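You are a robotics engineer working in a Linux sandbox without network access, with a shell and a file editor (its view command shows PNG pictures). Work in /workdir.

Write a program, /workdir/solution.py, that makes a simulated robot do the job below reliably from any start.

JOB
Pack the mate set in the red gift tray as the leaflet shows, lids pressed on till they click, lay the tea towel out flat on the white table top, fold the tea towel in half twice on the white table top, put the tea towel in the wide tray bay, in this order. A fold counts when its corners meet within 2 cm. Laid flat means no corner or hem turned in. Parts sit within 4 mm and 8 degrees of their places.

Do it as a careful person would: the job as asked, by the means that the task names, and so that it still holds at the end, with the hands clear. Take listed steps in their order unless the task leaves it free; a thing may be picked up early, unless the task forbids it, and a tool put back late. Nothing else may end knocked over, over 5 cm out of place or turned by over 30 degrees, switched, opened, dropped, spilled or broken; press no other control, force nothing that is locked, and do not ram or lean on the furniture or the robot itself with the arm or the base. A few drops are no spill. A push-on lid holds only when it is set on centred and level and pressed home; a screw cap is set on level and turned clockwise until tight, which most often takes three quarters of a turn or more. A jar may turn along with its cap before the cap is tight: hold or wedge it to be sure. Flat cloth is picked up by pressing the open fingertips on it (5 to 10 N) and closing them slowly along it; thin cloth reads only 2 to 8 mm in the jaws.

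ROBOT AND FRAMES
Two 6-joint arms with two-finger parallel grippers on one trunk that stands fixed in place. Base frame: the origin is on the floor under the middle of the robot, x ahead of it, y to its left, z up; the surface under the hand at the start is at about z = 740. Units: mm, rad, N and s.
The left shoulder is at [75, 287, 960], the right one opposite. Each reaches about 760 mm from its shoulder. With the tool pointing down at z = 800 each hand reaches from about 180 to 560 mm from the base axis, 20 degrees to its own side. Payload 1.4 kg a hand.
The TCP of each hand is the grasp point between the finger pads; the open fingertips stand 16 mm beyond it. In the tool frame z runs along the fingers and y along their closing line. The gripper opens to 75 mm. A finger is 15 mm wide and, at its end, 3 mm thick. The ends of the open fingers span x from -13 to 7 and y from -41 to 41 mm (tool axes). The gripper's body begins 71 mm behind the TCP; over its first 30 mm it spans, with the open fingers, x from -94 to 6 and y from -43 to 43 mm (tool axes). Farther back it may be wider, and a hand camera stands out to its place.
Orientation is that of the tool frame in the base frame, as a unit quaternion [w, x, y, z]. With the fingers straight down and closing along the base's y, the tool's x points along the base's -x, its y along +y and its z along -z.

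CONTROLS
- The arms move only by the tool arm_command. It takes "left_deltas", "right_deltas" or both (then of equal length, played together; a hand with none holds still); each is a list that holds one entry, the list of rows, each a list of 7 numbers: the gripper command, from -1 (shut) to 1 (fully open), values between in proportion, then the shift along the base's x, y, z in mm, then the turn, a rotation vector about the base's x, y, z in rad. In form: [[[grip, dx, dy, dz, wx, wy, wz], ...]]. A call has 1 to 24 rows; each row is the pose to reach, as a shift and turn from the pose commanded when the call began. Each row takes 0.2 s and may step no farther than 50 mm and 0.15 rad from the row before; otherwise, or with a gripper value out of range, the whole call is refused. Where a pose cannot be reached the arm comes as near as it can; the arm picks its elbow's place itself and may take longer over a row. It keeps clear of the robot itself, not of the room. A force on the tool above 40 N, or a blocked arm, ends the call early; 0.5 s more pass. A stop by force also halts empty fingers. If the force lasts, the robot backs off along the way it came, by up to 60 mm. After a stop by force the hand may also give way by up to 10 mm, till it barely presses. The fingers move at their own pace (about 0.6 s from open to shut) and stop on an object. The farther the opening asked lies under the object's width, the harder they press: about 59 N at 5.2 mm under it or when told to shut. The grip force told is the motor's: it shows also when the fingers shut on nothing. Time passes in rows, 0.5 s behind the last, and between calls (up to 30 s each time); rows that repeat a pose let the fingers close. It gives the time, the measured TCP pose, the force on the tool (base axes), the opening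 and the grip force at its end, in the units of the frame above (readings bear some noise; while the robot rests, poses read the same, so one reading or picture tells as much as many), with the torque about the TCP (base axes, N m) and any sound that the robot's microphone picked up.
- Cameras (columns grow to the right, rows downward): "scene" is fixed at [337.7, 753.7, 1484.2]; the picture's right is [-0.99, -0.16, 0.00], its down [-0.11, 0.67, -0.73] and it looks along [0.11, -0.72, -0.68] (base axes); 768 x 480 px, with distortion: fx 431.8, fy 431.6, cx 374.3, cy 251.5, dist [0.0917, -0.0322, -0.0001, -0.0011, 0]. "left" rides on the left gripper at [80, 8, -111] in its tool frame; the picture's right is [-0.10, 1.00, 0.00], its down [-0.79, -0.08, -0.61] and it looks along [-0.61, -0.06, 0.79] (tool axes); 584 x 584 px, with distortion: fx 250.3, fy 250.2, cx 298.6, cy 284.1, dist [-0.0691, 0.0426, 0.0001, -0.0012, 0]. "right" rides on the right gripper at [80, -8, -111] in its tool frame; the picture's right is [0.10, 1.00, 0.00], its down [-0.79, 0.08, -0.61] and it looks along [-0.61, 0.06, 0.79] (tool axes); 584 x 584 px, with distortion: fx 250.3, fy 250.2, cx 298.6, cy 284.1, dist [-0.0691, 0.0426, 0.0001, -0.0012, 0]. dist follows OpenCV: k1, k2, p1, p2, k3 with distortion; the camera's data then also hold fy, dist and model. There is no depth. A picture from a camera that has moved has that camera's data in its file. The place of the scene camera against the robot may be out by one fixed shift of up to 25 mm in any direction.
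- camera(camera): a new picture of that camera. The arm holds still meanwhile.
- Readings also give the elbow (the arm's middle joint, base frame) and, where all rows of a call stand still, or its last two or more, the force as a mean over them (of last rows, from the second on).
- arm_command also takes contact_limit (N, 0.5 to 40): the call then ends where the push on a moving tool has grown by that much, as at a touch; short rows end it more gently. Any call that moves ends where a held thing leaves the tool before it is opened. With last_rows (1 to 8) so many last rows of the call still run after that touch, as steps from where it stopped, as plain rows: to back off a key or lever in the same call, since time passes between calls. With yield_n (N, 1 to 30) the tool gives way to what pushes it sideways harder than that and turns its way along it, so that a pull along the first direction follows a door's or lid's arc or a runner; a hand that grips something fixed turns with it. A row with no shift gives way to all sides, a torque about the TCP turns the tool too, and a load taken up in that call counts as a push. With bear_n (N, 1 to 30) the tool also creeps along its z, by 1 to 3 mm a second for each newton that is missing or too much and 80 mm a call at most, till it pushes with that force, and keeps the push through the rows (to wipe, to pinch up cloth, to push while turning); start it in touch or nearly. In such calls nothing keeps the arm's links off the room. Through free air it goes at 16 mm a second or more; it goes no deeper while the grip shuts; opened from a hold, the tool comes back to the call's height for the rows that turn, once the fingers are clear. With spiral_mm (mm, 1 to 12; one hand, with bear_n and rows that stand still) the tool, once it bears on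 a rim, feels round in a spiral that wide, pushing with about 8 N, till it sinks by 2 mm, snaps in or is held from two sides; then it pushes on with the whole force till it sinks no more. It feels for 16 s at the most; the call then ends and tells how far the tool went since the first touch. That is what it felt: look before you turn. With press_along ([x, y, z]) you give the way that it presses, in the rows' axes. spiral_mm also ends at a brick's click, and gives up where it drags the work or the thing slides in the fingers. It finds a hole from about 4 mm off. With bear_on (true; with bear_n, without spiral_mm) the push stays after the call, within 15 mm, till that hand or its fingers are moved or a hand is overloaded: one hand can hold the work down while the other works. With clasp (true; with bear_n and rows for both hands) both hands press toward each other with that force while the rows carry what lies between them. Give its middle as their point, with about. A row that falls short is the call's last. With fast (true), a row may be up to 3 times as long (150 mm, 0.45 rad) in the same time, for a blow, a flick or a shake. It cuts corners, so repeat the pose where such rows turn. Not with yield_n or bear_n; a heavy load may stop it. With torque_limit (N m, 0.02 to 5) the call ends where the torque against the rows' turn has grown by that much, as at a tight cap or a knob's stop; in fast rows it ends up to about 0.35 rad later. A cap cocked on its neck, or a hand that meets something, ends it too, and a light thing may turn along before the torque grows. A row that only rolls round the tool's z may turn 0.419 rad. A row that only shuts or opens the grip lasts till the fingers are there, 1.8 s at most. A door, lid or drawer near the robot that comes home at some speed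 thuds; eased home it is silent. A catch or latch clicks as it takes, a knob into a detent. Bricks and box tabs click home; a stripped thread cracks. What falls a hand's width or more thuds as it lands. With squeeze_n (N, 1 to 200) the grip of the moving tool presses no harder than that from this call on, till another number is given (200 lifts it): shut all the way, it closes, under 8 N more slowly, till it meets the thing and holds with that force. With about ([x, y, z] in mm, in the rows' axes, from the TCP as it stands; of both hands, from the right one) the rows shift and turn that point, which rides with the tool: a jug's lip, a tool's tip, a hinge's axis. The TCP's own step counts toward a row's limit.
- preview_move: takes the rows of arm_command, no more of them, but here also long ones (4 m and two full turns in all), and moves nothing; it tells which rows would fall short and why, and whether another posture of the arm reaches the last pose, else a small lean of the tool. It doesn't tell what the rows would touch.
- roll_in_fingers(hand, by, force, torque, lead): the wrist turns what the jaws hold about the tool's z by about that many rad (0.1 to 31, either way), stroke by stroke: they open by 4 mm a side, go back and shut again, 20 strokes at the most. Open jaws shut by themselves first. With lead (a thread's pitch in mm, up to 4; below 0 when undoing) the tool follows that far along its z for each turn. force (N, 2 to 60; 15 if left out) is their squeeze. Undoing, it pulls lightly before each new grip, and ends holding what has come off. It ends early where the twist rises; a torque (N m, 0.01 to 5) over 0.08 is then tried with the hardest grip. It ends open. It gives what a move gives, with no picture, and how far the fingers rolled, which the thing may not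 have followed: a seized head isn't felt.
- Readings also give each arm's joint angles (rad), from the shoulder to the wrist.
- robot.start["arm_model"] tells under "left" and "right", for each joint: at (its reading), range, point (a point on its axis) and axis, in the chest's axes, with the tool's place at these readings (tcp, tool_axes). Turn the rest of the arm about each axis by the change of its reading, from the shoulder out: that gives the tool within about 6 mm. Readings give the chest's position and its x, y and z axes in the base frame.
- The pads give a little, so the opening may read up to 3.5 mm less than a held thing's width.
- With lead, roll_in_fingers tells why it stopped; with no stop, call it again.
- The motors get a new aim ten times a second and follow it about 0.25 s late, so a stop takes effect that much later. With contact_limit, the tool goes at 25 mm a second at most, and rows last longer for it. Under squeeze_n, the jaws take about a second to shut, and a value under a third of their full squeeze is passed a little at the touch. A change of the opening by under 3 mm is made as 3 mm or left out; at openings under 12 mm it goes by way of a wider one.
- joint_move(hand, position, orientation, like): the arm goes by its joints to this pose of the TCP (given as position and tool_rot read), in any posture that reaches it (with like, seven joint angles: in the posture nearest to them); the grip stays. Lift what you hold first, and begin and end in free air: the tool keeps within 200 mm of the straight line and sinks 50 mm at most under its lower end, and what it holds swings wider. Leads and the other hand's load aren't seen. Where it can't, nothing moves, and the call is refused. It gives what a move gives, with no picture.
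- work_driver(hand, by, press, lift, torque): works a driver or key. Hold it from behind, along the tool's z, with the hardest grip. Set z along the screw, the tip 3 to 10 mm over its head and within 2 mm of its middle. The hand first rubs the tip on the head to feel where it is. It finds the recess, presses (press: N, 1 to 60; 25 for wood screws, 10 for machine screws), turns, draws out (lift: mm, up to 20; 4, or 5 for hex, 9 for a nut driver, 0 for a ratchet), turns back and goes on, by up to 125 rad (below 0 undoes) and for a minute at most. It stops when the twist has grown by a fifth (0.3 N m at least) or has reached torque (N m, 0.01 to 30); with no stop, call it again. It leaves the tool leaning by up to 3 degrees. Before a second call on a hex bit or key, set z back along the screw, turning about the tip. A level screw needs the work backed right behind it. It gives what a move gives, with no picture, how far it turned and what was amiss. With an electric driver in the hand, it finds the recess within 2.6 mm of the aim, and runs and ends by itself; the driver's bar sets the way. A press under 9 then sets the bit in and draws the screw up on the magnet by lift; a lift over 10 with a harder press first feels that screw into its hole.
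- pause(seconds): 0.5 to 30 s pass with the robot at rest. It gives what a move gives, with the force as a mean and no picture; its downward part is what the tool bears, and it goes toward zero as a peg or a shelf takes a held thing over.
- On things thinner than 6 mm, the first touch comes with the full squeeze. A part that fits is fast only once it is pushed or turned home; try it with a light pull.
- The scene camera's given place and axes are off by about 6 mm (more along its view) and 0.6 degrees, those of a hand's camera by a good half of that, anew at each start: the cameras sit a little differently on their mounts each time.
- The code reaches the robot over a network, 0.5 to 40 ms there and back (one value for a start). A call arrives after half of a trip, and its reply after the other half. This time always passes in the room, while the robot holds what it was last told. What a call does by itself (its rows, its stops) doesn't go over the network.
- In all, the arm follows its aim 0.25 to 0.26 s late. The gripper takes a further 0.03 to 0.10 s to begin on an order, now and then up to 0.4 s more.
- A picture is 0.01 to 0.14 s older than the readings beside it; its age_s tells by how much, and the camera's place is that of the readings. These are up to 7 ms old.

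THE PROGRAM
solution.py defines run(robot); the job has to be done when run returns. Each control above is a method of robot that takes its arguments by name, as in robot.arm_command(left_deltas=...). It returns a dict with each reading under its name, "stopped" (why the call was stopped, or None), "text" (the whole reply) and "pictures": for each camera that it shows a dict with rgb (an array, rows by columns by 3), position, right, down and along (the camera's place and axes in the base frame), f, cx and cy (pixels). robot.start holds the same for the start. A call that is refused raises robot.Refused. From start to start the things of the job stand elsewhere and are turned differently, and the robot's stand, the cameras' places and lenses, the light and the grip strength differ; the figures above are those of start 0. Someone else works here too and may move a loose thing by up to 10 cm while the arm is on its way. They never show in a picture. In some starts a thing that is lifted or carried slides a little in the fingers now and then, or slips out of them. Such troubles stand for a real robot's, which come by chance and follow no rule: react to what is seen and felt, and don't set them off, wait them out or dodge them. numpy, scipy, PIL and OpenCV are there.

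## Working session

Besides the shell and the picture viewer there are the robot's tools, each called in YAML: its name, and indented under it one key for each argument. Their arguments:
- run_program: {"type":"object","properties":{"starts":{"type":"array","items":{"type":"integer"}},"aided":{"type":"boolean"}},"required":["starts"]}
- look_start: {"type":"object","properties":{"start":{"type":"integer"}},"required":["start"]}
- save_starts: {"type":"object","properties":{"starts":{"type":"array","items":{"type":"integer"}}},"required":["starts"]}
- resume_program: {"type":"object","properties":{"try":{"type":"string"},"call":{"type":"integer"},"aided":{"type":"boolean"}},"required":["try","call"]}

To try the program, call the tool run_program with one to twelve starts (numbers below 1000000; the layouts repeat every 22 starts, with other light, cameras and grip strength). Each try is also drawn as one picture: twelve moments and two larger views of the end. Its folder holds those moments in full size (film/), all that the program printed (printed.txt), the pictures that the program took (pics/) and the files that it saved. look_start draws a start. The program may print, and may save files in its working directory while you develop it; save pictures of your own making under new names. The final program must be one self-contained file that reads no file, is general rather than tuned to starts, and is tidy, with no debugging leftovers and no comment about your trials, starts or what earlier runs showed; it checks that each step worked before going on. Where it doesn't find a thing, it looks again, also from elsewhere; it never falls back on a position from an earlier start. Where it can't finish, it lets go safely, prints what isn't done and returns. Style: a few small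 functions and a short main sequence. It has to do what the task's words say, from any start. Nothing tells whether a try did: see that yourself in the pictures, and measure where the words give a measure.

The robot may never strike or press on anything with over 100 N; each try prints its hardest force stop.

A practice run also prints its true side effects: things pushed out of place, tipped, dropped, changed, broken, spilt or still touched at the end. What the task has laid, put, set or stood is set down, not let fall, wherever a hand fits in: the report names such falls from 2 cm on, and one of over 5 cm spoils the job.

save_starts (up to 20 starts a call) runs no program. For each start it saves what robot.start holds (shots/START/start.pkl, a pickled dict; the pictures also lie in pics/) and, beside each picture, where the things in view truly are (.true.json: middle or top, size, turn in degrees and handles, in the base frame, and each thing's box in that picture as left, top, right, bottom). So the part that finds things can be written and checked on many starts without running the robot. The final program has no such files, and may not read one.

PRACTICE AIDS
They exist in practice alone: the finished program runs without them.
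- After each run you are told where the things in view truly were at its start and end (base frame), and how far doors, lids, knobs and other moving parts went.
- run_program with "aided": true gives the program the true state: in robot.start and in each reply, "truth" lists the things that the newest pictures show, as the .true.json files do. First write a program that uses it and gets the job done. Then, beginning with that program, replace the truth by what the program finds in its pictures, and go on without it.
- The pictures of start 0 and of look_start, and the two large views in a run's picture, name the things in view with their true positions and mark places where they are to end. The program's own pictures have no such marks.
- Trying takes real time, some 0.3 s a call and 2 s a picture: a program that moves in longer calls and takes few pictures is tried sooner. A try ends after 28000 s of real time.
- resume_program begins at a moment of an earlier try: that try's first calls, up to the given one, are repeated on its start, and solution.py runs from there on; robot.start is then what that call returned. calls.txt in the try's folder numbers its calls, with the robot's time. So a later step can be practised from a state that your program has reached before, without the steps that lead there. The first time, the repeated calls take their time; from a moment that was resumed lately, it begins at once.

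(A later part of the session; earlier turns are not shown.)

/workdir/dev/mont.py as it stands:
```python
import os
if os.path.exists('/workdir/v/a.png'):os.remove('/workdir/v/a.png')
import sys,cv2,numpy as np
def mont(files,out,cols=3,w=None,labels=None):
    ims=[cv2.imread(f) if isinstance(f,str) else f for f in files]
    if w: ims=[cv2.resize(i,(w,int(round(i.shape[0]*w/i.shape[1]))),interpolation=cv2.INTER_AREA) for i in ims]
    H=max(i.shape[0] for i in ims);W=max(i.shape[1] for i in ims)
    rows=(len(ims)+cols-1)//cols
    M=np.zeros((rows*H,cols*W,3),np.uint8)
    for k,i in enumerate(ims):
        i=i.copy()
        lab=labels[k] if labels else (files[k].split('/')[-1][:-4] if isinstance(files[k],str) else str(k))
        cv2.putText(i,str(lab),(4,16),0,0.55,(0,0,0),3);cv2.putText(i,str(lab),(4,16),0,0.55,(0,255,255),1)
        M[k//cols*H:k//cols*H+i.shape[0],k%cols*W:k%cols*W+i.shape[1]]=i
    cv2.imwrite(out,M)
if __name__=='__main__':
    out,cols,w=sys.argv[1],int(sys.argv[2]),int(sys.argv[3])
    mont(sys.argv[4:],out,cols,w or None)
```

```bash
cd /workdir; cat src/parts.py; cat dev/show.py dev/ed.py dev/state.py dev/dry7.py dev/fake.py
```

```text
# ---------------------------------------------------------------- the mate set

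BOARD_TOP = TABLE + 6
RADIUS = 27.5
HEIGHTS = {"tin": 85.0, "cup": 79.0, "lid": 16.0}
LABEL_EDGES = np.array([2.4, 11.3, 16.7, 74.6])
CUP_PROFILE = np.array([[1.0, 6, 14, 24, 36, 50, 62, 72], [22.3, 24.3, 26.2, 26.5, 26.7, 26.5, 24.1, 24.4]])
CUP_RIM = np.array([73.9, 23.8, 78.9, 20.2])
TINTS = {"green": (-1, 1, 0), "pink": (0, -2, 2), "orange": (0.5, 0.5, -1), "cup": (-1.2, 0.8, -1)}


def paint(view, colour):
    """How much each pixel looks like this colour of the set, from 0 to 1."""
    red, yellow = view.r - view.g, view.g - view.b
    if colour == "green":
        return ramp(-red, 0.0, 0.45) * ramp(yellow, 0, 0.2)
    if colour == "pink":
        return ramp(-yellow - 0.25 * red, -0.01, 0.13) * ramp(red, 0.1, 0.3)
    if colour == "cup":
        return ramp(-view.g, 0.95, 1.25) * ramp(yellow, 0.05, 0.3) * ramp(red, 0.1, 0.3) * ramp(-view.r, 0.5, 0.8)
    return ramp(red, 0.28, 0.48) * ramp(yellow, 0.05, 0.3) * np.maximum(ramp(view.r, -0.9, -0.5), ramp(yellow, 0.8, 1.1))


def flanks(heights, radii, eye):
    """Where the silhouette of a turned shape touches it: the angle from the eye's side, and both curves."""
    off = np.arccos(np.clip((radii - np.gradient(radii, heights) * (heights - eye[2])) / length(eye[:2]), -1, 1))
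    angles = np.arctan2(eye[1], eye[0]) + np.array([off, -off])
    right, left = np.dstack([radii * np.cos(angles), radii * np.sin(angles), [heights] * 2])
    return np.degrees(off), [right, left[::-1]]


def part_outline(kind, colour):
    def outline(view, eye):
        layer, front = view.tint(TINTS[colour]), heading(eye)

        def arc(height, radius, half, middle=front):
            return circle(height * UP, radius, middle - half, middle + half, 16)

        if kind == "tin":
            off, curves = flanks(np.linspace(20, 70, 14), np.full(14, RADIUS), eye)
            curves += [arc(height, RADIUS, 0.85 * off[0])[::(-1) ** k] for k, height in enumerate(LABEL_EDGES)]
        elif kind == "lid":
            off = np.degrees(np.arccos(min(1, RADIUS / length(eye[:2]))))
            curves = [arc(-1.2, 27.7, off), *(arc(15.6, 27.2, 90 - off / 2, front + side * (90 + off / 2)) for side in (1, -1))]
            layer = view.tint((2, -2, 0)) if colour == "orange" else layer
            return [(points, layer) for points in curves] + [(arc(15.6, 27.2, 0.8 * off), view.g)]
        else:
            heights = np.linspace(1, 70, 24)
            radii = CubicSpline(*CUP_PROFILE)(heights)
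            off, curves = flanks(heights, radii, eye)
            curves += [arc(heights[0], radii[0], off[0]), arc(*CUP_RIM[:2], 55)[::-1]]
            return [(points, layer) for points in curves] + [(circle(CUP_RIM[2] * UP, CUP_RIM[3]), -view.g)]
        return [(points, layer) for points in curves]

    return outline


def spot(view, kind, colour, near, reach):
    """The pose of an upright part that stands within reach of a point, or None."""
    steps = np.arange(-reach, reach + 1, 4.0)
    spots = at(near, BOARD_TOP) + np.stack(np.meshgrid(steps, steps, [0]), -1).reshape(-1, 3)
    front = unit((view.eye[0] - spots) * [1, 1, 0])
    axes = np.stack([front, np.cross(UP, front), 0 * front + UP], 1)
    if kind == "lid":
        inside = np.vstack([circle(16 * UP, 20, 0, 315, 8), circle(6 * UP, 26, -40, 40, 3), [[0, 0, 16]]])
        outside = np.vstack([circle(16 * UP, 38, 90, 270, 7), circle(0 * UP, 38, -60, 60, 5)])
    else:
        inside = np.vstack([circle(height * UP, 24, -55, 55, 3) for height in (9, 25, 58, 68)])
        outside = [[0, y, z] for y in (-38, 38) for z in (20, 40, 60)] + [[42, -15, 0], [42, 15, 0], [-40, 0, 90]]
    layer = (paint(view, colour) - 0.3) * view.free
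    score = [sample(layer, view.project(spots[:, None] + np.array(points) @ axes)).mean(1) for points in (inside, outside)]
    score, peaks = score[0] - score[1], []
    while len(peaks) < 3 and score.max() > 0.3:
        apart = length(spots - spots[score.argmax()])
        peaks.append(spots[(score > score.max() - 0.08) & (apart < 25)].mean(0))
        score[apart < 40] = 0
    middle, pose, share = HEIGHTS[kind] / 2 * UP, None, 0
    for lean in [np.zeros(3), *circle(0, 0.18, 0, 300, 6)]:
        for peak in peaks:
            if share < 0.8:
                guess = peak + middle - turn(lean) @ middle, turn(lean)
                found = settle(view, kind, colour, guess, [10, 10, 1.5, 4, 4, 0])
                if found[1] > share and found[0][1][2, 2] > 0.95 and abs(found[0][0][2] - BOARD_TOP) < 12:
                    pose, share = found
    SCORE[:] = len(peaks), share  #D
    return pose if share > 0.5 else None


def settle(view, kind, colour, guess, spread):
    """The best fit of a part near a guess of its pose, and the share of its outline that was found."""
    scale = 1000 / length(guess[0] - view.eye[0])
    return max((fit([view], part_outline(kind, colour), guess, spread, [*np.round(scale * np.array(first)), 3, 2])
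                for first in ([1], [2, 1], [3.5, 2, 1])), key=lambda found: found[1])


def grounds(view):
    """How much each pixel looks like the board, and like the tray rather than its red gleam on steel."""
    red = cv2.morphologyEx(view.r - view.g, cv2.MORPH_OPEN, np.ones((5, 5)))
    return ramp(view.g - view.b, 0.05, 0.45), ramp(red, 0.25, 1.1)


def straw_outline(view, eye):
    """The straw lies along its x, with the bulb at the positive end."""
    across, layer = unit(np.cross(eye, [1, 0, 0])) * np.sign(eye[2]), -np.maximum(*grounds(view))
    angles = np.radians(np.linspace(-125, 125, 22))[:, None]
    bulb = [66.5, 0, 0] + 11 * np.cos(angles) * [1, 0, 0] + 6.7 * np.sin(angles) * across
    return [(line([-74, 0, 0], [52, 0, 0], 24)[::side] - side * 3.6 * across, layer) for side in (1, -1)] + [(bulb, layer)]


def spot_straw(view, near, reach):
    """The pose of the straw if it lies within reach of a point and at about that height, or None."""
    steps = np.arange(-reach - 100, reach + 101, 2.0)
    spots = np.stack(np.meshgrid(steps, steps, [0], indexing="ij"), -1)[:, :, 0]
    layers = [np.float32(sample((0.4 - layer) * view.free, view.project(near + spots))) for layer in grounds(view)]
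    inner, best = spots[reach // 2:-(reach // 2), reach // 2:-(reach // 2)], []
    for yaw in np.radians(np.arange(0, 360, 3)):
        x, y = np.moveaxis((inner @ about(2, yaw))[..., :2], 2, 0)
        beyond = np.minimum(np.hypot(np.maximum(np.abs(x) - 74, 0), y) - 3.5, np.hypot(np.maximum(np.abs(x - 66) - 4, 0), y) - 7)
        inside, *sides = (np.float32(mask / mask.sum()) for mask in (beyond < 0, *((np.abs(beyond - 5) < 3) & (side * y > 0) for side in (1, -1))))
        for layer in layers:
            score = np.minimum(*(cv2.matchTemplate(layer, inside - side, cv2.TM_CCORR) for side in sides))
            best.append((score.max(), yaw, steps[50 + np.array(np.unravel_index(score.argmax(), score.shape))]))
    best.sort(key=lambda entry: -entry[0])
    fits = [(*fit([view], straw_outline, (near + at(shift, 0), about(2, yaw + flip * np.pi)), [6, 6, 0.3, 0, 0.3, 4]), flip)
            for _, yaw, shift in best[:2] for flip in (0, 1)]
    pose, share, _ = max(fits, key=lambda found: found[1] - 0.1 * found[2])
    SCORE[:] = round(float(best[0][0]), 2), round(float(share), 2)  #D
    return pose if share > (0.3 if reach < 100 else 0.5) and best[0][0] > 0.25 else None
import sys,pickle,cv2,glob
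from mont import mont
def pics(run):
    L=pickle.load(open(glob.glob(f'/workdir/runs/{run}')[0]+'/log.pkl','rb'))
    for e in L:e['pic']['rgb']=cv2.imdecode(e['pic']['rgb'],1)
    return L
if __name__=='__main__':
    cols,w=int(sys.argv[1]),int(sys.argv[2]);ims=[];labs=[]
    for a in sys.argv[3:]:
        run,_,sel=a.partition(':');L=pics(run)
        if sel in('scene','left','right'):I=[i for i,e in enumerate(L) if e['cam']==sel]
        elif sel.startswith('@'):I=[i for i,e in enumerate(L) if e['tag'].startswith(sel[1:])]
        elif '-' in sel[1:] and ',' not in sel:a,b=sel.split('-');I=range(int(a),min(int(b)+1,len(L)))
        elif sel:I=[int(s)%len(L) for s in sel.split(',')]
        else:I=range(len(L))
        for i in I:
            im=L[i]['pic']['rgb'][...,::-1]
            if L[i]['cam']!='scene':im=im[:400]
            ims.append(im);labs.append(f"{run.split('start')[-1]}:{i} {L[i]['cam'][0]} {L[i]['tag']}")
    mont(ims,'/workdir/v/a.png',cols,w,labs)
import re,os
os.chdir('/workdir/src')
def sub(path, old, new, n=1):
    s=open(path).read(); assert s.count(old)>=1,(path,old[:60]); open(path,'w').write(s.replace(old,new) if n==0 else s.replace(old,new,n))
def fn(path, name, new):
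    s=open(path).read(); m=re.search(rf'^def {name}\(.*?\n(?=\n\n\S|\Z)', s, re.S|re.M); assert m,name
    open(path,'w').write(s[:m.start()]+new.lstrip('\n')+s[m.end()+(0 if new else 2):])
"""state.py run -> src/state.py: the calibration of that run, for resumed experiments"""
from c1 import *
run=sys.argv[1];L=log(run);out="\n\nSAVED = {\n"
for n in('left','right'):
    a=[e['arm'] for e in L if e['cam']==n][-1]
    out+=f" '{n}': "+repr({k:(np.round(a[k],6).tolist() if k!='mount' else [np.round(x,7).tolist() for x in a[k]]) for k in('errors','lens_shift','white','mount')})+",\n"
t=next(th(e,'red gift tray') for e in L if th(e,'red gift tray'))
out+=f" 'tray': {frame(run).tolist()}, 'true_tray': {list(map(float,t['centre']))}}}\n"
out+='''class Desk: pass
def restore(robot):
    b = Desk()
    for n, side in (('left', 1), ('right', -1)):
        a = Arm.__new__(Arm); a.robot, a.name, a.side, a.foot = robot, n, side, np.array([60.0, 300.0 * side, 960.0])
        a.lag = a.lead = a.strain = np.zeros(6)
        for k, v in SAVED[n].items(): setattr(a, k, np.array(v) if k != 'mount' else tuple(map(np.array, v)))
        a.read(robot.start); a.gap = a.opening if a.opening > 9 else 0; setattr(b, n, a)
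    b.tray = np.array(SAVED['tray']), np.eye(3); b.tray_edge = b.tray[0][1] + 212; b.right_edge = max(b.tray_edge + 50, -70); b.d = b.tray[0] - at(SAVED['true_tray'], TABLE)
    return b
'''
open('/workdir/src/state.py','w').write(out)
from fake import *
G['BENCH'].append(b)
for te,turn,side in ((-178,'A','K'),(-128,'B','N'),(-78,'C','K')):
    b.tray_edge=te;b.right_edge=max(te+50,-70);b.tray=np.array([310.,te-212,740]),np.eye(3)
    G['V'].update(lays=2,cheat=True,turn=turn,side=side,inset=21);G['TAG'][0]='T'
    R.towel=(at([208,b.right_edge+10],742),about(2,np.pi/2)@about(0,np.pi));R.size=(460,345)
    four=G['spread'](b);print([f[0] for f in four],R.t)
    old=G['stretch']
    def stretch(*a):
        r=old(*a);y=r[b.right];R.towel=(at([430,y-29],742),about(2,np.pi/2));R.size=(460,172)
        return {b.right:y,b.left:y+402}
    G['stretch']=stretch;G['table_edge']=lambda *a:te+705
    t=G['first_fold'](b,four);print([f[0] for f in t],R.t);G['stretch']=old
    o=G['shove']
    def shove(*a):
        m=o(*a);R.towel=G['joined'](m,R.towel);return m
    G['shove']=shove
    c=G['second_fold'](b,t);print(c[0],R.t);R.size=(230,172)
    G['lay_in_bay'](b,c);G['shove']=o
"""a crude stand-in robot for dry runs of the towel code"""
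import sys,pickle,numpy as np,cv2,os
from scipy.spatial.transform import Rotation as Ro
os.chdir('/tmp')
G={};exec(compile(open('/workdir/solution.py').read(),'solution.py','exec'),G)
at,toward,about=G['at'],G['toward'],G['about']
class Fake:
    class Refused(Exception):pass
    def __init__(s):
        s.start=pickle.load(open('/workdir/shots/0/start.pkl','rb'));s.st={k:v for k,v in s.start.items()};s.t=0;s.calls=0
        s.mount={n:G['joined'](G['undone'](s.pose(n)),G['camera_pose'](s.start['pictures'][n])) for n in('left','right')}
        s.towel=(at([208,-70],742),about(2,np.pi/2)@about(0,np.pi));s.size=(460,345);s.rays={}
    def pose(s,n):
        w,x,y,z=s.st[n+'_tool_rot'];return np.array(s.st[n+'_position'],float),Ro.from_quat([x,y,z,w]).as_matrix()
    def reply(s):
        s.calls+=1;c=[G['placed'](s.towel,p).tolist() for p in([0,0,0],[460,0,0],[460,345,0],[0,345,0])]
        return dict(s.st,time_s=s.t,stopped=None,text='',truth=[dict(name='tea towel',own_corners=c,lies_open=1,centre=[0,0,0],top_z=745),dict(name='red gift tray',centre=[360,-390,757])])
    def arm_command(s,**k):
        for n in('left','right'):
            if n+'_deltas' in k:
                rows=np.array(k[n+'_deltas'][0]);assert 1<=len(rows)<=24 and np.isfinite(rows).all()
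                p,f=s.pose(n);r=rows[-1];x,y,z,w=Ro.from_matrix(G['turn'](r[4:])@f).as_quat()
                s.st[n+'_position']=p+r[1:4];s.st[n+'_tool_rot']=[w,x,y,z];s.st[n+'_opening']=max(2,(r[0]+1)*37.5);s.st[n+'_grasp_force']=50*(r[0]<-.9)
        s.t+=.5+.2*len(rows);return s.reply()
    def camera(s,camera):
        P=dict(s.start['pictures'][camera])
        if camera!='scene':
            p,f=G['joined'](s.pose(camera),s.mount[camera]);P.update(position=p,right=f[:,0],down=f[:,1],along=f[:,2])
            if camera not in s.rays:
                uv=np.stack(np.meshgrid(np.arange(584.),np.arange(584.)),-1).reshape(-1,1,2)
                s.rays[camera]=np.c_[cv2.undistortPoints(uv,np.array([[P['f'],0,P['cx']],[0,P['fy'],P['cy']],[0,0,1]]),np.array(P['dist'],float))[:,0],np.ones(len(uv))]
            d=s.rays[camera]@f.T;g=p+d*(742-p[2])/np.minimum(d[:,2:],-.01);x,y,_=G['placed'](G['undone'](s.towel),g).T
            on=(x>0)&(x<s.size[0])&(y>0)&(y<s.size[1]);e=np.minimum(x,460-x)
            gr=((e>18.6)&(e<34.6))|((e>46)&(e<53))|((e>80)&((((x-101.5+32.125)%64.25-32.125)/8.2)**2+(((y-48+41.5)%83-41.5)/15.8)**2<1))
            im=np.full((len(g),3),185,np.uint8);im[on]=200;im[on&gr]=(50,120,70);P['rgb']=im.reshape(584,584,3)
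        return dict(s.reply(),pictures={camera:P})
R=Fake();G['ROBOT'].append(R) if 'ROBOT' in G else 0
class B:pass
b=B();b.left,b.right=G['Arm'](R,'left'),G['Arm'](R,'right');b.tray=np.array([360.,-390,740]),np.eye(3);b.tray_edge=-178;b.right_edge=-70;b.d=np.zeros(3)
```

```bash
cd /workdir; ls runs | tail -30; for s in 24 25 26 27 28 29 30 31 32 33 34 35; do echo "== $s"; grep -E '^(STATE|FLAT|held|take_end)' runs/048_start$s/log.txt | cut -c1-150 | head -20; done
```

```text
041_start1
042_start1
043_start1
044_start1
045_start1
046_start1
047_start1
047_start11
047_start26
047_start32
047_start39
047_start5
047_start50
047_start56
047_start60
047_start66
047_start72
047_start8
048_start24
048_start25
048_start26
048_start27
048_start28
048_start29
048_start30
048_start31
048_start32
048_start33
048_start34
048_start35
== 24
STATE 0 (array([-305., -491., -225., -236., -297., -269.]), array([741., 741., 741., 741.]), 0.18, 819.0) []
take_end right False [401.1 115.3 742. ] 0 61 48
held [(8.8, 48.5)]
take_end left False [241.2 135.8 742. ] 0 11 42
held [(2.6, 20.6)]
take_end right False [304.9  65.4 742. ] 0 -11 42
held [(1.3, 53.0)]
STATE 1 (array([ 12., -31., -15., -49., -11., -17.]), array([741., 744., 741., 742.]), 0.95, 758.0) ['near']
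take_end right True [529.4 -34.8 742. ] 0 -2 44
held [(2.2, 51.3)]
take_end left True [531.8 365.9 742. ] 0 -1 44
held [(2.0, 52.4)]
STATE 2 (array([10.,  8.,  4.,  0.,  1., -1.]), array([742., 743., 744., 744.]), 0.98, 750.0) ['near', 'far']
FLAT 2 True
take_end right True [548.8 -38.4 742. ] 0 -2 44
held [(2.2, 52.8)]
take_end left True [558.9 362.  742. ] 0 -3 44
held [(1.8, 52.9)]
held [(0.0, 41.0)]
== 25
STATE 0 (array([-303., -491., -233., -245., -304., -273.]), array([741., 741., 782., 741.]), 0.17, 825.0) []
take_end right False [387.3  61.5 742. ] 0 73 48
held [(8.4, 41.6)]
take_end left False [212.9  58.7 742. ] 0 22 42
held [(8.4, 49.8)]
take_end right False [304.7  74.7 742. ] 0 -14 42
held [(2.4, 49.8)]
STATE 1 (array([ -54.,  -94., -125.,    0.,  -63.,  -40.]), array([741., 743., 741., 750.]), 0.87, 783.0) ['near']
take_end right True [542.9  -7.9 742. ] 0 6 44
held [(2.2, 50.3)]
take_end left False [480.8 359.4 742. ] 0 43 42
held [(2.7, 49.4)]
STATE 2 (array([ -2., -27., -55.,  -1., -25., -20.]), array([741., 743., 742., 741.]), 0.97, 757.0) ['near', 'far']
== 26
STATE 0 (array([-301., -477., -221., -237., -289., -250.]), array([741., 741., 741., 741.]), 0.19, 819.0) []
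take_end right False [397.1 170.7 742. ] 0 60 48
held [(3.6, 6.5)]
take_end left False [238.1 104.7 742. ] 0 9 42
held [(2.8, 6.8)]
take_end right False [300.  105.1 742. ] 0 16 42
held [(3.8, 50.0)]
STATE 1 (array([-179., -225.,    1., -264., -130.,   -5.]), array([741., 741., 741., 744.]), 0.48, 779.0) ['near']
take_end right False [338.   30.8 742. ] 0 31 42
held [(4.8, 49.7)]
take_end left True [490.2 224.9 742. ] 0 -9 44
held [(2.7, 7.5)]
STATE 2 (array([ -72., -127.,    5., -256., -209., -110.]), array([741., 741., 743., 743.]), 0.68, 774.0) ['near', 'far']
== 27
STATE 0 (array([-301., -483., -245., -240., -313., -277.]), array([741., 741., 770., 741.]), 0.18, 816.0) []
take_end right False [360.3 126.9 742. ] 0 76 48
held [(7.4, 25.5)]
take_end left False [288.2 -13.4 742. ] 0 -25 42
held [(1.9, 49.9)]
take_end right False [262.6 241.2 742. ] 0 66 42
held [(1.0, 0.1)]
take_end right False [259.  178.7 742. ] 0 81 42
held [(3.1, 11.9)]
STATE 1 (array([-230., -143.,  -15.,  -26., -162., -140.]), array([745., 751., 751., 741.]), 0.66, 776.0) ['near']
take_end right False [309.5 -28.3 742. ] 0 -70 42
held [(2.4, 7.2)]
take_end left False [459.2 208.9 742. ] 0 86 42
held [(4.8, 12.2)]
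STATE 2 (array([-330., -435.,  -44., -137., -347., -225.]), array([741., 741., 747., 741.]), 0.32, 784.0) ['near', 'far']
== 28
STATE 0 (array([-309., -492., -226., -238., -302., -269.]), array([741., 741., 756., 741.]), 0.18, 819.0) []
take_end right False [470.9 171.1 742. ] 0 64 48
held [(2.1, 8.1)]
take_end left False [285.7 144.8 742. ] 0 27 42
held [(3.0, 12.9)]
take_end right False [238.1  79.  742. ] 0 -12 42
held [(1.9, 58.6)]
STATE 1 (array([ 8.,  8., -6., -1., -3.,  3.]), array([741., 746., 741., 741.]), 0.98, 749.0) ['near']
FLAT 1 False
take_end right True [550.  -15.2 742. ] 0 5 44
held [(2.7, 7.3)]
take_end left True [514. 383. 742.] 0 3 44
held [(1.8, 58.3)]
held [(2.9, 58.5)]
== 29
STATE 0 (array([-308., -492., -198., -239., -276., -232.]), array([741., 741., 749., 742.]), 0.19, 820.0) []
take_end right False [422.2 158.7 742. ] 0 59 48
held [(3.7, 15.1)]
take_end left False [287. 179. 742.] 0 -11 42
held [(2.1, 53.6)]
take_end right False [295.2 133.3 742. ] 0 8 42
held [(4.4, 13.7)]
STATE 1 (array([ -6., -30.,  -3., -66., -15.,   3.]), array([741., 754., 741., 742.]), 0.93, 759.0) ['near']
take_end right False [472.5 -15.3 742. ] 0 -7 42
held [(2.3, 53.7)]
take_end left True [537.1 374.9 742. ] 0 -8 44
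held [(2.5, 16.3)]
STATE 2 (array([  0.,   9.,   5., -10., -10.,   3.]), array([741., 752., 741., 741.]), 0.97, 752.0) ['near', 'far']
FLAT 2 True
take_end right True [569.8  13.2 742. ] 0 2 44
held [(2.5, 11.7)]
take_end left True [552.1 413.5 742. ] 0 2 44
held [(0.0, 41.6)]
take_end left True [549.8 411.8 742. ] 0 2 49
held [(2.8, 12.8)]
== 30
STATE 0 (array([-316., -502., -218., -241., -302., -268.]), array([741., 741., 762., 741.]), 0.17, 824.0) []
take_end right False [413.9  89.3 742. ] 0 72 48
held [(4.2, 60.2)]
take_end left False [348.1 -15.3 742. ] 0 -10 42
held [(1.9, 60.5)]
take_end right False [285.2 113.1 742. ] 0 12 42
held [(0.0, 45.7)]
take_end right False [296.4 105.7 742. ] 0 17 42
held [(2.6, 10.6)]
STATE 1 (array([  2.,   3., -15.,   8.,   2.,  10.]), array([741., 741., 741., 741.]), 0.96, 756.0) ['near']
FLAT 1 True
take_end right True [529.5 -43.3 742. ] 0 0 44
held [(2.9, 6.9)]
take_end left True [542.1 356.6 742. ] 0 -1 44
held [(1.9, 60.2)]
held [(0.0, 43.5)]
== 31
STATE 0 (array([-309., -481., -233., -228., -311., -282.]), array([741., 741., 741., 741.]), 0.19, 821.0) []
take_end right False [376.3  83.7 742. ] 0 47 48
held [(4.0, 60.4)]
take_end left False [301.  -51.4 742. ] 0 36 42
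held [(2.1, 60.4)]
take_end right False [314.7 122.8 742. ] 0 26 42
held [(2.5, 10.7)]
STATE 1 (array([  10.,  -98., -100., -152.,  -93.,  -71.]), array([741., 743., 742., 741.]), 0.74, 772.0) ['near']
take_end right True [446.3 -43.9 742. ] 0 1 44
held [(0.0, 46.6)]
take_end right True [439.2 -57.5 742. ] 0 -4 49
held [(0.0, 45.8)]
take_end right True [428.4 -72.7 742. ] 0 -9 54
held [(2.7, 8.9)]
take_end left False [457.9 318.1 742. ] 0 -5 42
held [(1.9, 60.0)]
STATE 2 (array([ -1.,   7., -18., -20., -40., -11.]), array([741., 741., 745., 741.]), 0.97, 756.0) ['near', 'far']
FLAT 2 True
take_end right True [576.1 -22.2 742. ] 0 1 44
held [(1.9, 59.9)]
== 32
STATE 0 (array([-311., -484., -226., -237., -304., -258.]), array([741., 741., 741., 741.]), 0.18, 818.0) []
take_end right False [474.   67.4 742. ] 0 65 48
held [(2.9, 6.8)]
take_end left False [311.3 -40.7 742. ] 0 -12 42
held [(2.2, 56.0)]
take_end right False [286.6  88.2 742. ] 0 11 42
held [(2.8, 11.6)]
STATE 1 (array([  7.,   2.,  -9., -11.,  -4.,   4.]), array([741., 746., 741., 743.]), 0.96, 753.0) ['near']
FLAT 1 True
take_end right True [510.7 -60.8 742. ] 0 -6 44
held [(2.8, 10.0)]
take_end left True [540.8 334.2 742. ] 0 -6 44
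held [(1.7, 55.9)]
held [(0.0, 42.4)]
== 33
STATE 0 (array([-302., -483., -203., -234., -275., -227.]), array([741., 741., 755., 741.]), 0.19, 820.0) []
take_end right False [374.9 161.8 742. ] 0 62 48
held [(7.8, 44.9)]
take_end left False [255.6 148.2 742. ] 0 3 42
held [(2.9, 5.9)]
take_end right False [289.5 148.7 742. ] 0 2 42
held [(2.9, 7.5)]
STATE 1 (array([ 8.,  1., -8.,  4.,  8.,  6.]), array([741., 741., 741., 742.]), 0.97, 750.0) ['near']
FLAT 1 True
take_end right True [536.6   6.  742. ] 0 1 44
held [(2.1, 57.2)]
take_end left True [548.6 403.8 742. ] 0 -1 44
held [(2.7, 6.2)]
held [(6.7, 48.6)]
== 34
STATE 0 (array([-311., -484., -233., -227., -311., -274.]), array([741., 741., 741., 741.]), 0.18, 817.0) []
take_end right False [471.5 107.4 742. ] 0 79 48
held [(4.4, 7.8)]
take_end left False [357.5   4.3 742. ] 0 -21 42
held [(2.0, 59.9)]
take_end right False [239.  104.4 742. ] 0 3 42
held [(2.6, 8.6)]
STATE 1 (array([ 7.,  3.,  0., -2.,  7.,  6.]), array([741., 741., 741., 742.]), 0.98, 749.0) ['near']
FLAT 1 True
take_end right True [544.3 -43.6 742. ] 0 -2 44
held [(2.8, 6.4)]
take_end left True [542.6 360.  742. ] 0 -2 44
held [(2.3, 10.9)]
held [(7.2, 28.5)]
== 35
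STATE 0 (array([-305., -493., -235., -238., -308., -276.]), array([741., 741., 750., 741.]), 0.18, 818.0) []
take_end right False [403.9 132.4 742. ] 0 79 48
held [(4.3, 5.7)]
take_end left False [316.1  53.3 742. ] 0 -17 42
held [(2.6, 6.2)]
take_end right False [299.7  98.2 742. ] 0 22 42
held [(2.3, 50.5)]
STATE 1 (array([  2., -22., -55.,   0.,  -6.,   3.]), array([741., 743., 741., 741.]), 0.96, 769.0) ['near']
take_end right True [524.4 -52.8 742. ] 0 -3 44
held [(2.0, 51.2)]
take_end left False [528.6 340.6 742. ] 0 44 42
held [(1.7, 51.0)]
STATE 2 (array([ 6.,  7., -5.,  3., -3.,  1.]), array([741., 746., 741., 741.]), 0.99, 751.0) ['near', 'far']
FLAT 2 True
take_end right True [541.9 -35.  742. ] 0 -2 44
held [(2.0, 50.7)]
take_end left True [558.6 364.  742. ] 0 -3 44
held [(3.0, 5.5)]
held [(6.6, 13.9)]
```

```bash
cd /workdir/dev; grep -E '^(RESULT|PIC|shove)' ../runs/048_start34/log.txt | cut -c1-170 | tail -52; python3 show.py 4 400 048_start34:@'T fold1' 048_start34:@'T slide' 048_start34:@'T aim' 048_start34:@'T under' 048_start34:@'T held' 048_start34:@'T arc' 048_start34:@'T fold2'  048_start34:@'T turned' 048_start34:@'T packet' 048_start34:@'T gripped' 048_start34:@'T over' 048_start34:@'T bay'
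```

```text
PIC 30 right T fold1 aim [[398, 377, 781], [397, -24, 772], [444, -72, 742], [449, 393, 745]] 0.51 804.0
PIC 31 left T fold1 aim [[398, 377, 781], [397, -24, 772], [444, -72, 742], [449, 393, 745]] 0.51 804.0
RESULT hems [451, 440] [451, 456]
PIC 32 right T fold1 laid [[444, 380, 749], [445, -45, 743], [444, -74, 741], [450, 393, 742]] 0.5 767.0
PIC 33 left T fold1 laid [[444, 380, 749], [445, -45, 743], [444, -74, 741], [450, 393, 742]] 0.5 767.0
RESULT laid 400 03:[-6,-13,7] 12:[1,29,2] 32:[6,467,1] max 467
PIC 34 right T fold1 done [[444, 384, 756], [449, -74, 744], [450, -73, 741], [451, 389, 741]] 0.51 756.0
RESULT fold1 done 03:[-7,-5,15] 12:[-1,-1,3] 32:[1,462,0] max 463 756.0
PIC 35 left T fold1 done [[444, 384, 756], [449, -74, 744], [450, -73, 741], [451, 389, 741]] 0.51 756.0
RESULT fold1 done 03:[-7,-5,15] 12:[-1,-1,3] 32:[1,462,0] max 463 756.0
PIC 36 left T slide [[444, 384, 756], [449, -74, 744], [450, -73, 741], [451, 389, 741]] 0.51 756.0
RESULT end [355.5 398.4 742. ] -93 width 171 prior [355.5 407. ] -89
RESULT edge 704.0 way 147 03:[-7,-5,15] 12:[-1,-1,3] 32:[1,462,0] max 463
shove [  0.  147.3   0. ] 0 miss [-0.9 -2.2 -2.3] 0
PIC 37 left T slide [[447, 508, 755], [434, 37, 745], [435, 37, 741], [454, 512, 741]] 0.51 755.0
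RESULT end [355.8 521.3 742. ] -93 width 172 prior [354.4 543.5] -93
RESULT edge 704.0 way 24 03:[-7,-4,14] 12:[-1,0,4] 32:[19,475,0] max 475
shove [ 0.  24.4  0. ] 0 miss [ 0.1 -0.3 -0.8] 0
PIC 38 left T slide [[450, 530, 753], [432, 57, 745], [432, 58, 741], [455, 532, 739]] 0.51 753.0
RESULT end [357.1 543.  742. ] -94 width 172 prior [356.3 545.4] -93
RESULT edge 704.0 way 3 03:[-5,-2,14] 12:[0,-1,4] 32:[23,474,-2] max 476
PIC 39 left T aim [[450, 530, 753], [432, 57, 745], [432, 58, 741], [455, 532, 739]] 0.51 753.0
RESULT end [341.5  69.9 742. ] 87 width 170 prior [364.7 106.2] 91
PIC 40 left T under [[450, 530, 753], [432, 57, 745], [432, 58, 741], [455, 532, 739]] 0.51 753.0
RESULT held 2.4 35 7
PIC 41 left T held [[452, 521, 770], [432, 57, 745], [432, 58, 741], [454, 529, 761]] 0.5 775.0
PIC 42 left T arc top [[427, 265, 933], [432, 57, 745], [432, 58, 741], [432, 274, 931]] 0.3 941.0
RESULT top 03:[-5,-9,2] 12:[0,-1,4] 32:[0,216,190] max 288
PIC 43 left T arc low [[423, 90, 786], [432, 57, 745], [432, 58, 741], [428, 97, 790]] 0.27 812.0
RESULT low 03:[-5,-7,-4] 12:[0,-1,4] 32:[-4,39,49] max 63
PIC 44 left T arc laid [[426, 63, 748], [432, 57, 745], [432, 58, 741], [429, 68, 755]] 0.26 770.0
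RESULT laid2 03:[-3,-5,-7] 12:[0,-1,4] 32:[-3,10,14] max 17
PIC 45 left T fold2 done [[430, 65, 744], [432, 57, 743], [432, 58, 741], [433, 69, 749]] 0.26 757.0
RESULT fold2 done 03:[-3,-4,-5] 12:[0,-1,2] 32:[1,11,8] max 14 757.0
shove [ -29.5 -215.     0. ] 92.8081144477284 miss [-2.2  7.4 -0.3] -1
shove [ -29.5 -215.     0. ] 92.8081144477284 miss [-1.4  6.1 -0.3] -1
shove [ -29.5 -215.     0. ] 92.8081144477284 miss [-1.4  6.  -0.3] -1
PIC 46 left T turned [[428, 64, 744], [435, 66, 743], [434, 66, 741], [423, 67, 749]] 0.26 757.0
RESULT turned 03:[5,-3,-5] 12:[1,0,2] 32:[-11,1,8] max 14 757.0
PIC 47 right T packet [[428, 64, 744], [435, 66, 743], [434, 66, 741], [423, 67, 749]] 0.26 757.0
RESULT end [428.5 -18.5 742. ] 180 width 174 prior [427.6 -21.8] 179
PIC 48 right T gripped [[412, 75, 744], [420, 76, 743], [419, 76, 741], [404, 76, 748]] 0.22 779.0
RESULT gripped 7.2 03:[8,-1,-4] 12:[1,0,2] 32:[-15,0,7] max 17
PIC 49 right T over rim [[426, -126, 744], [434, -125, 743], [433, -125, 741], [417, -123, 746]] 0.19 850.0
PIC 50 scene over rim [[426, -126, 744], [434, -125, 743], [433, -125, 741], [417, -123, 746]] 0.19 850.0
RESULT rim 03:[9,-3,-2] 12:[1,0,2] 32:[-16,2,5] max 17
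PIC 51 right T bay laid [[424, -202, 749], [432, -201, 747], [432, -200, 746], [413, -201, 753]] 0.22 788.0
RESULT baylaid 03:[11,-1,-4] 12:[0,-1,1] 32:[-19,-1,7] max 20
PIC 52 right T bay done [[424, -204, 749], [432, -203, 747], [432, -202, 746], [413, -203, 753]] 0.25 772.0
RESULT bay done 03:[11,-1,-4] 12:[0,-1,1] 32:[-19,-1,7] max 20 772.0
RESULT place [[113, 97, 4], [121, 98, 2], [121, 99, 1], [102, 98, 8]] [11.8  3.   5. ]
PIC 53 scene end [[424, -204, 749], [432, -203, 747], [432, -202, 746], [413, -203, 753]] 0.25 772.0
```

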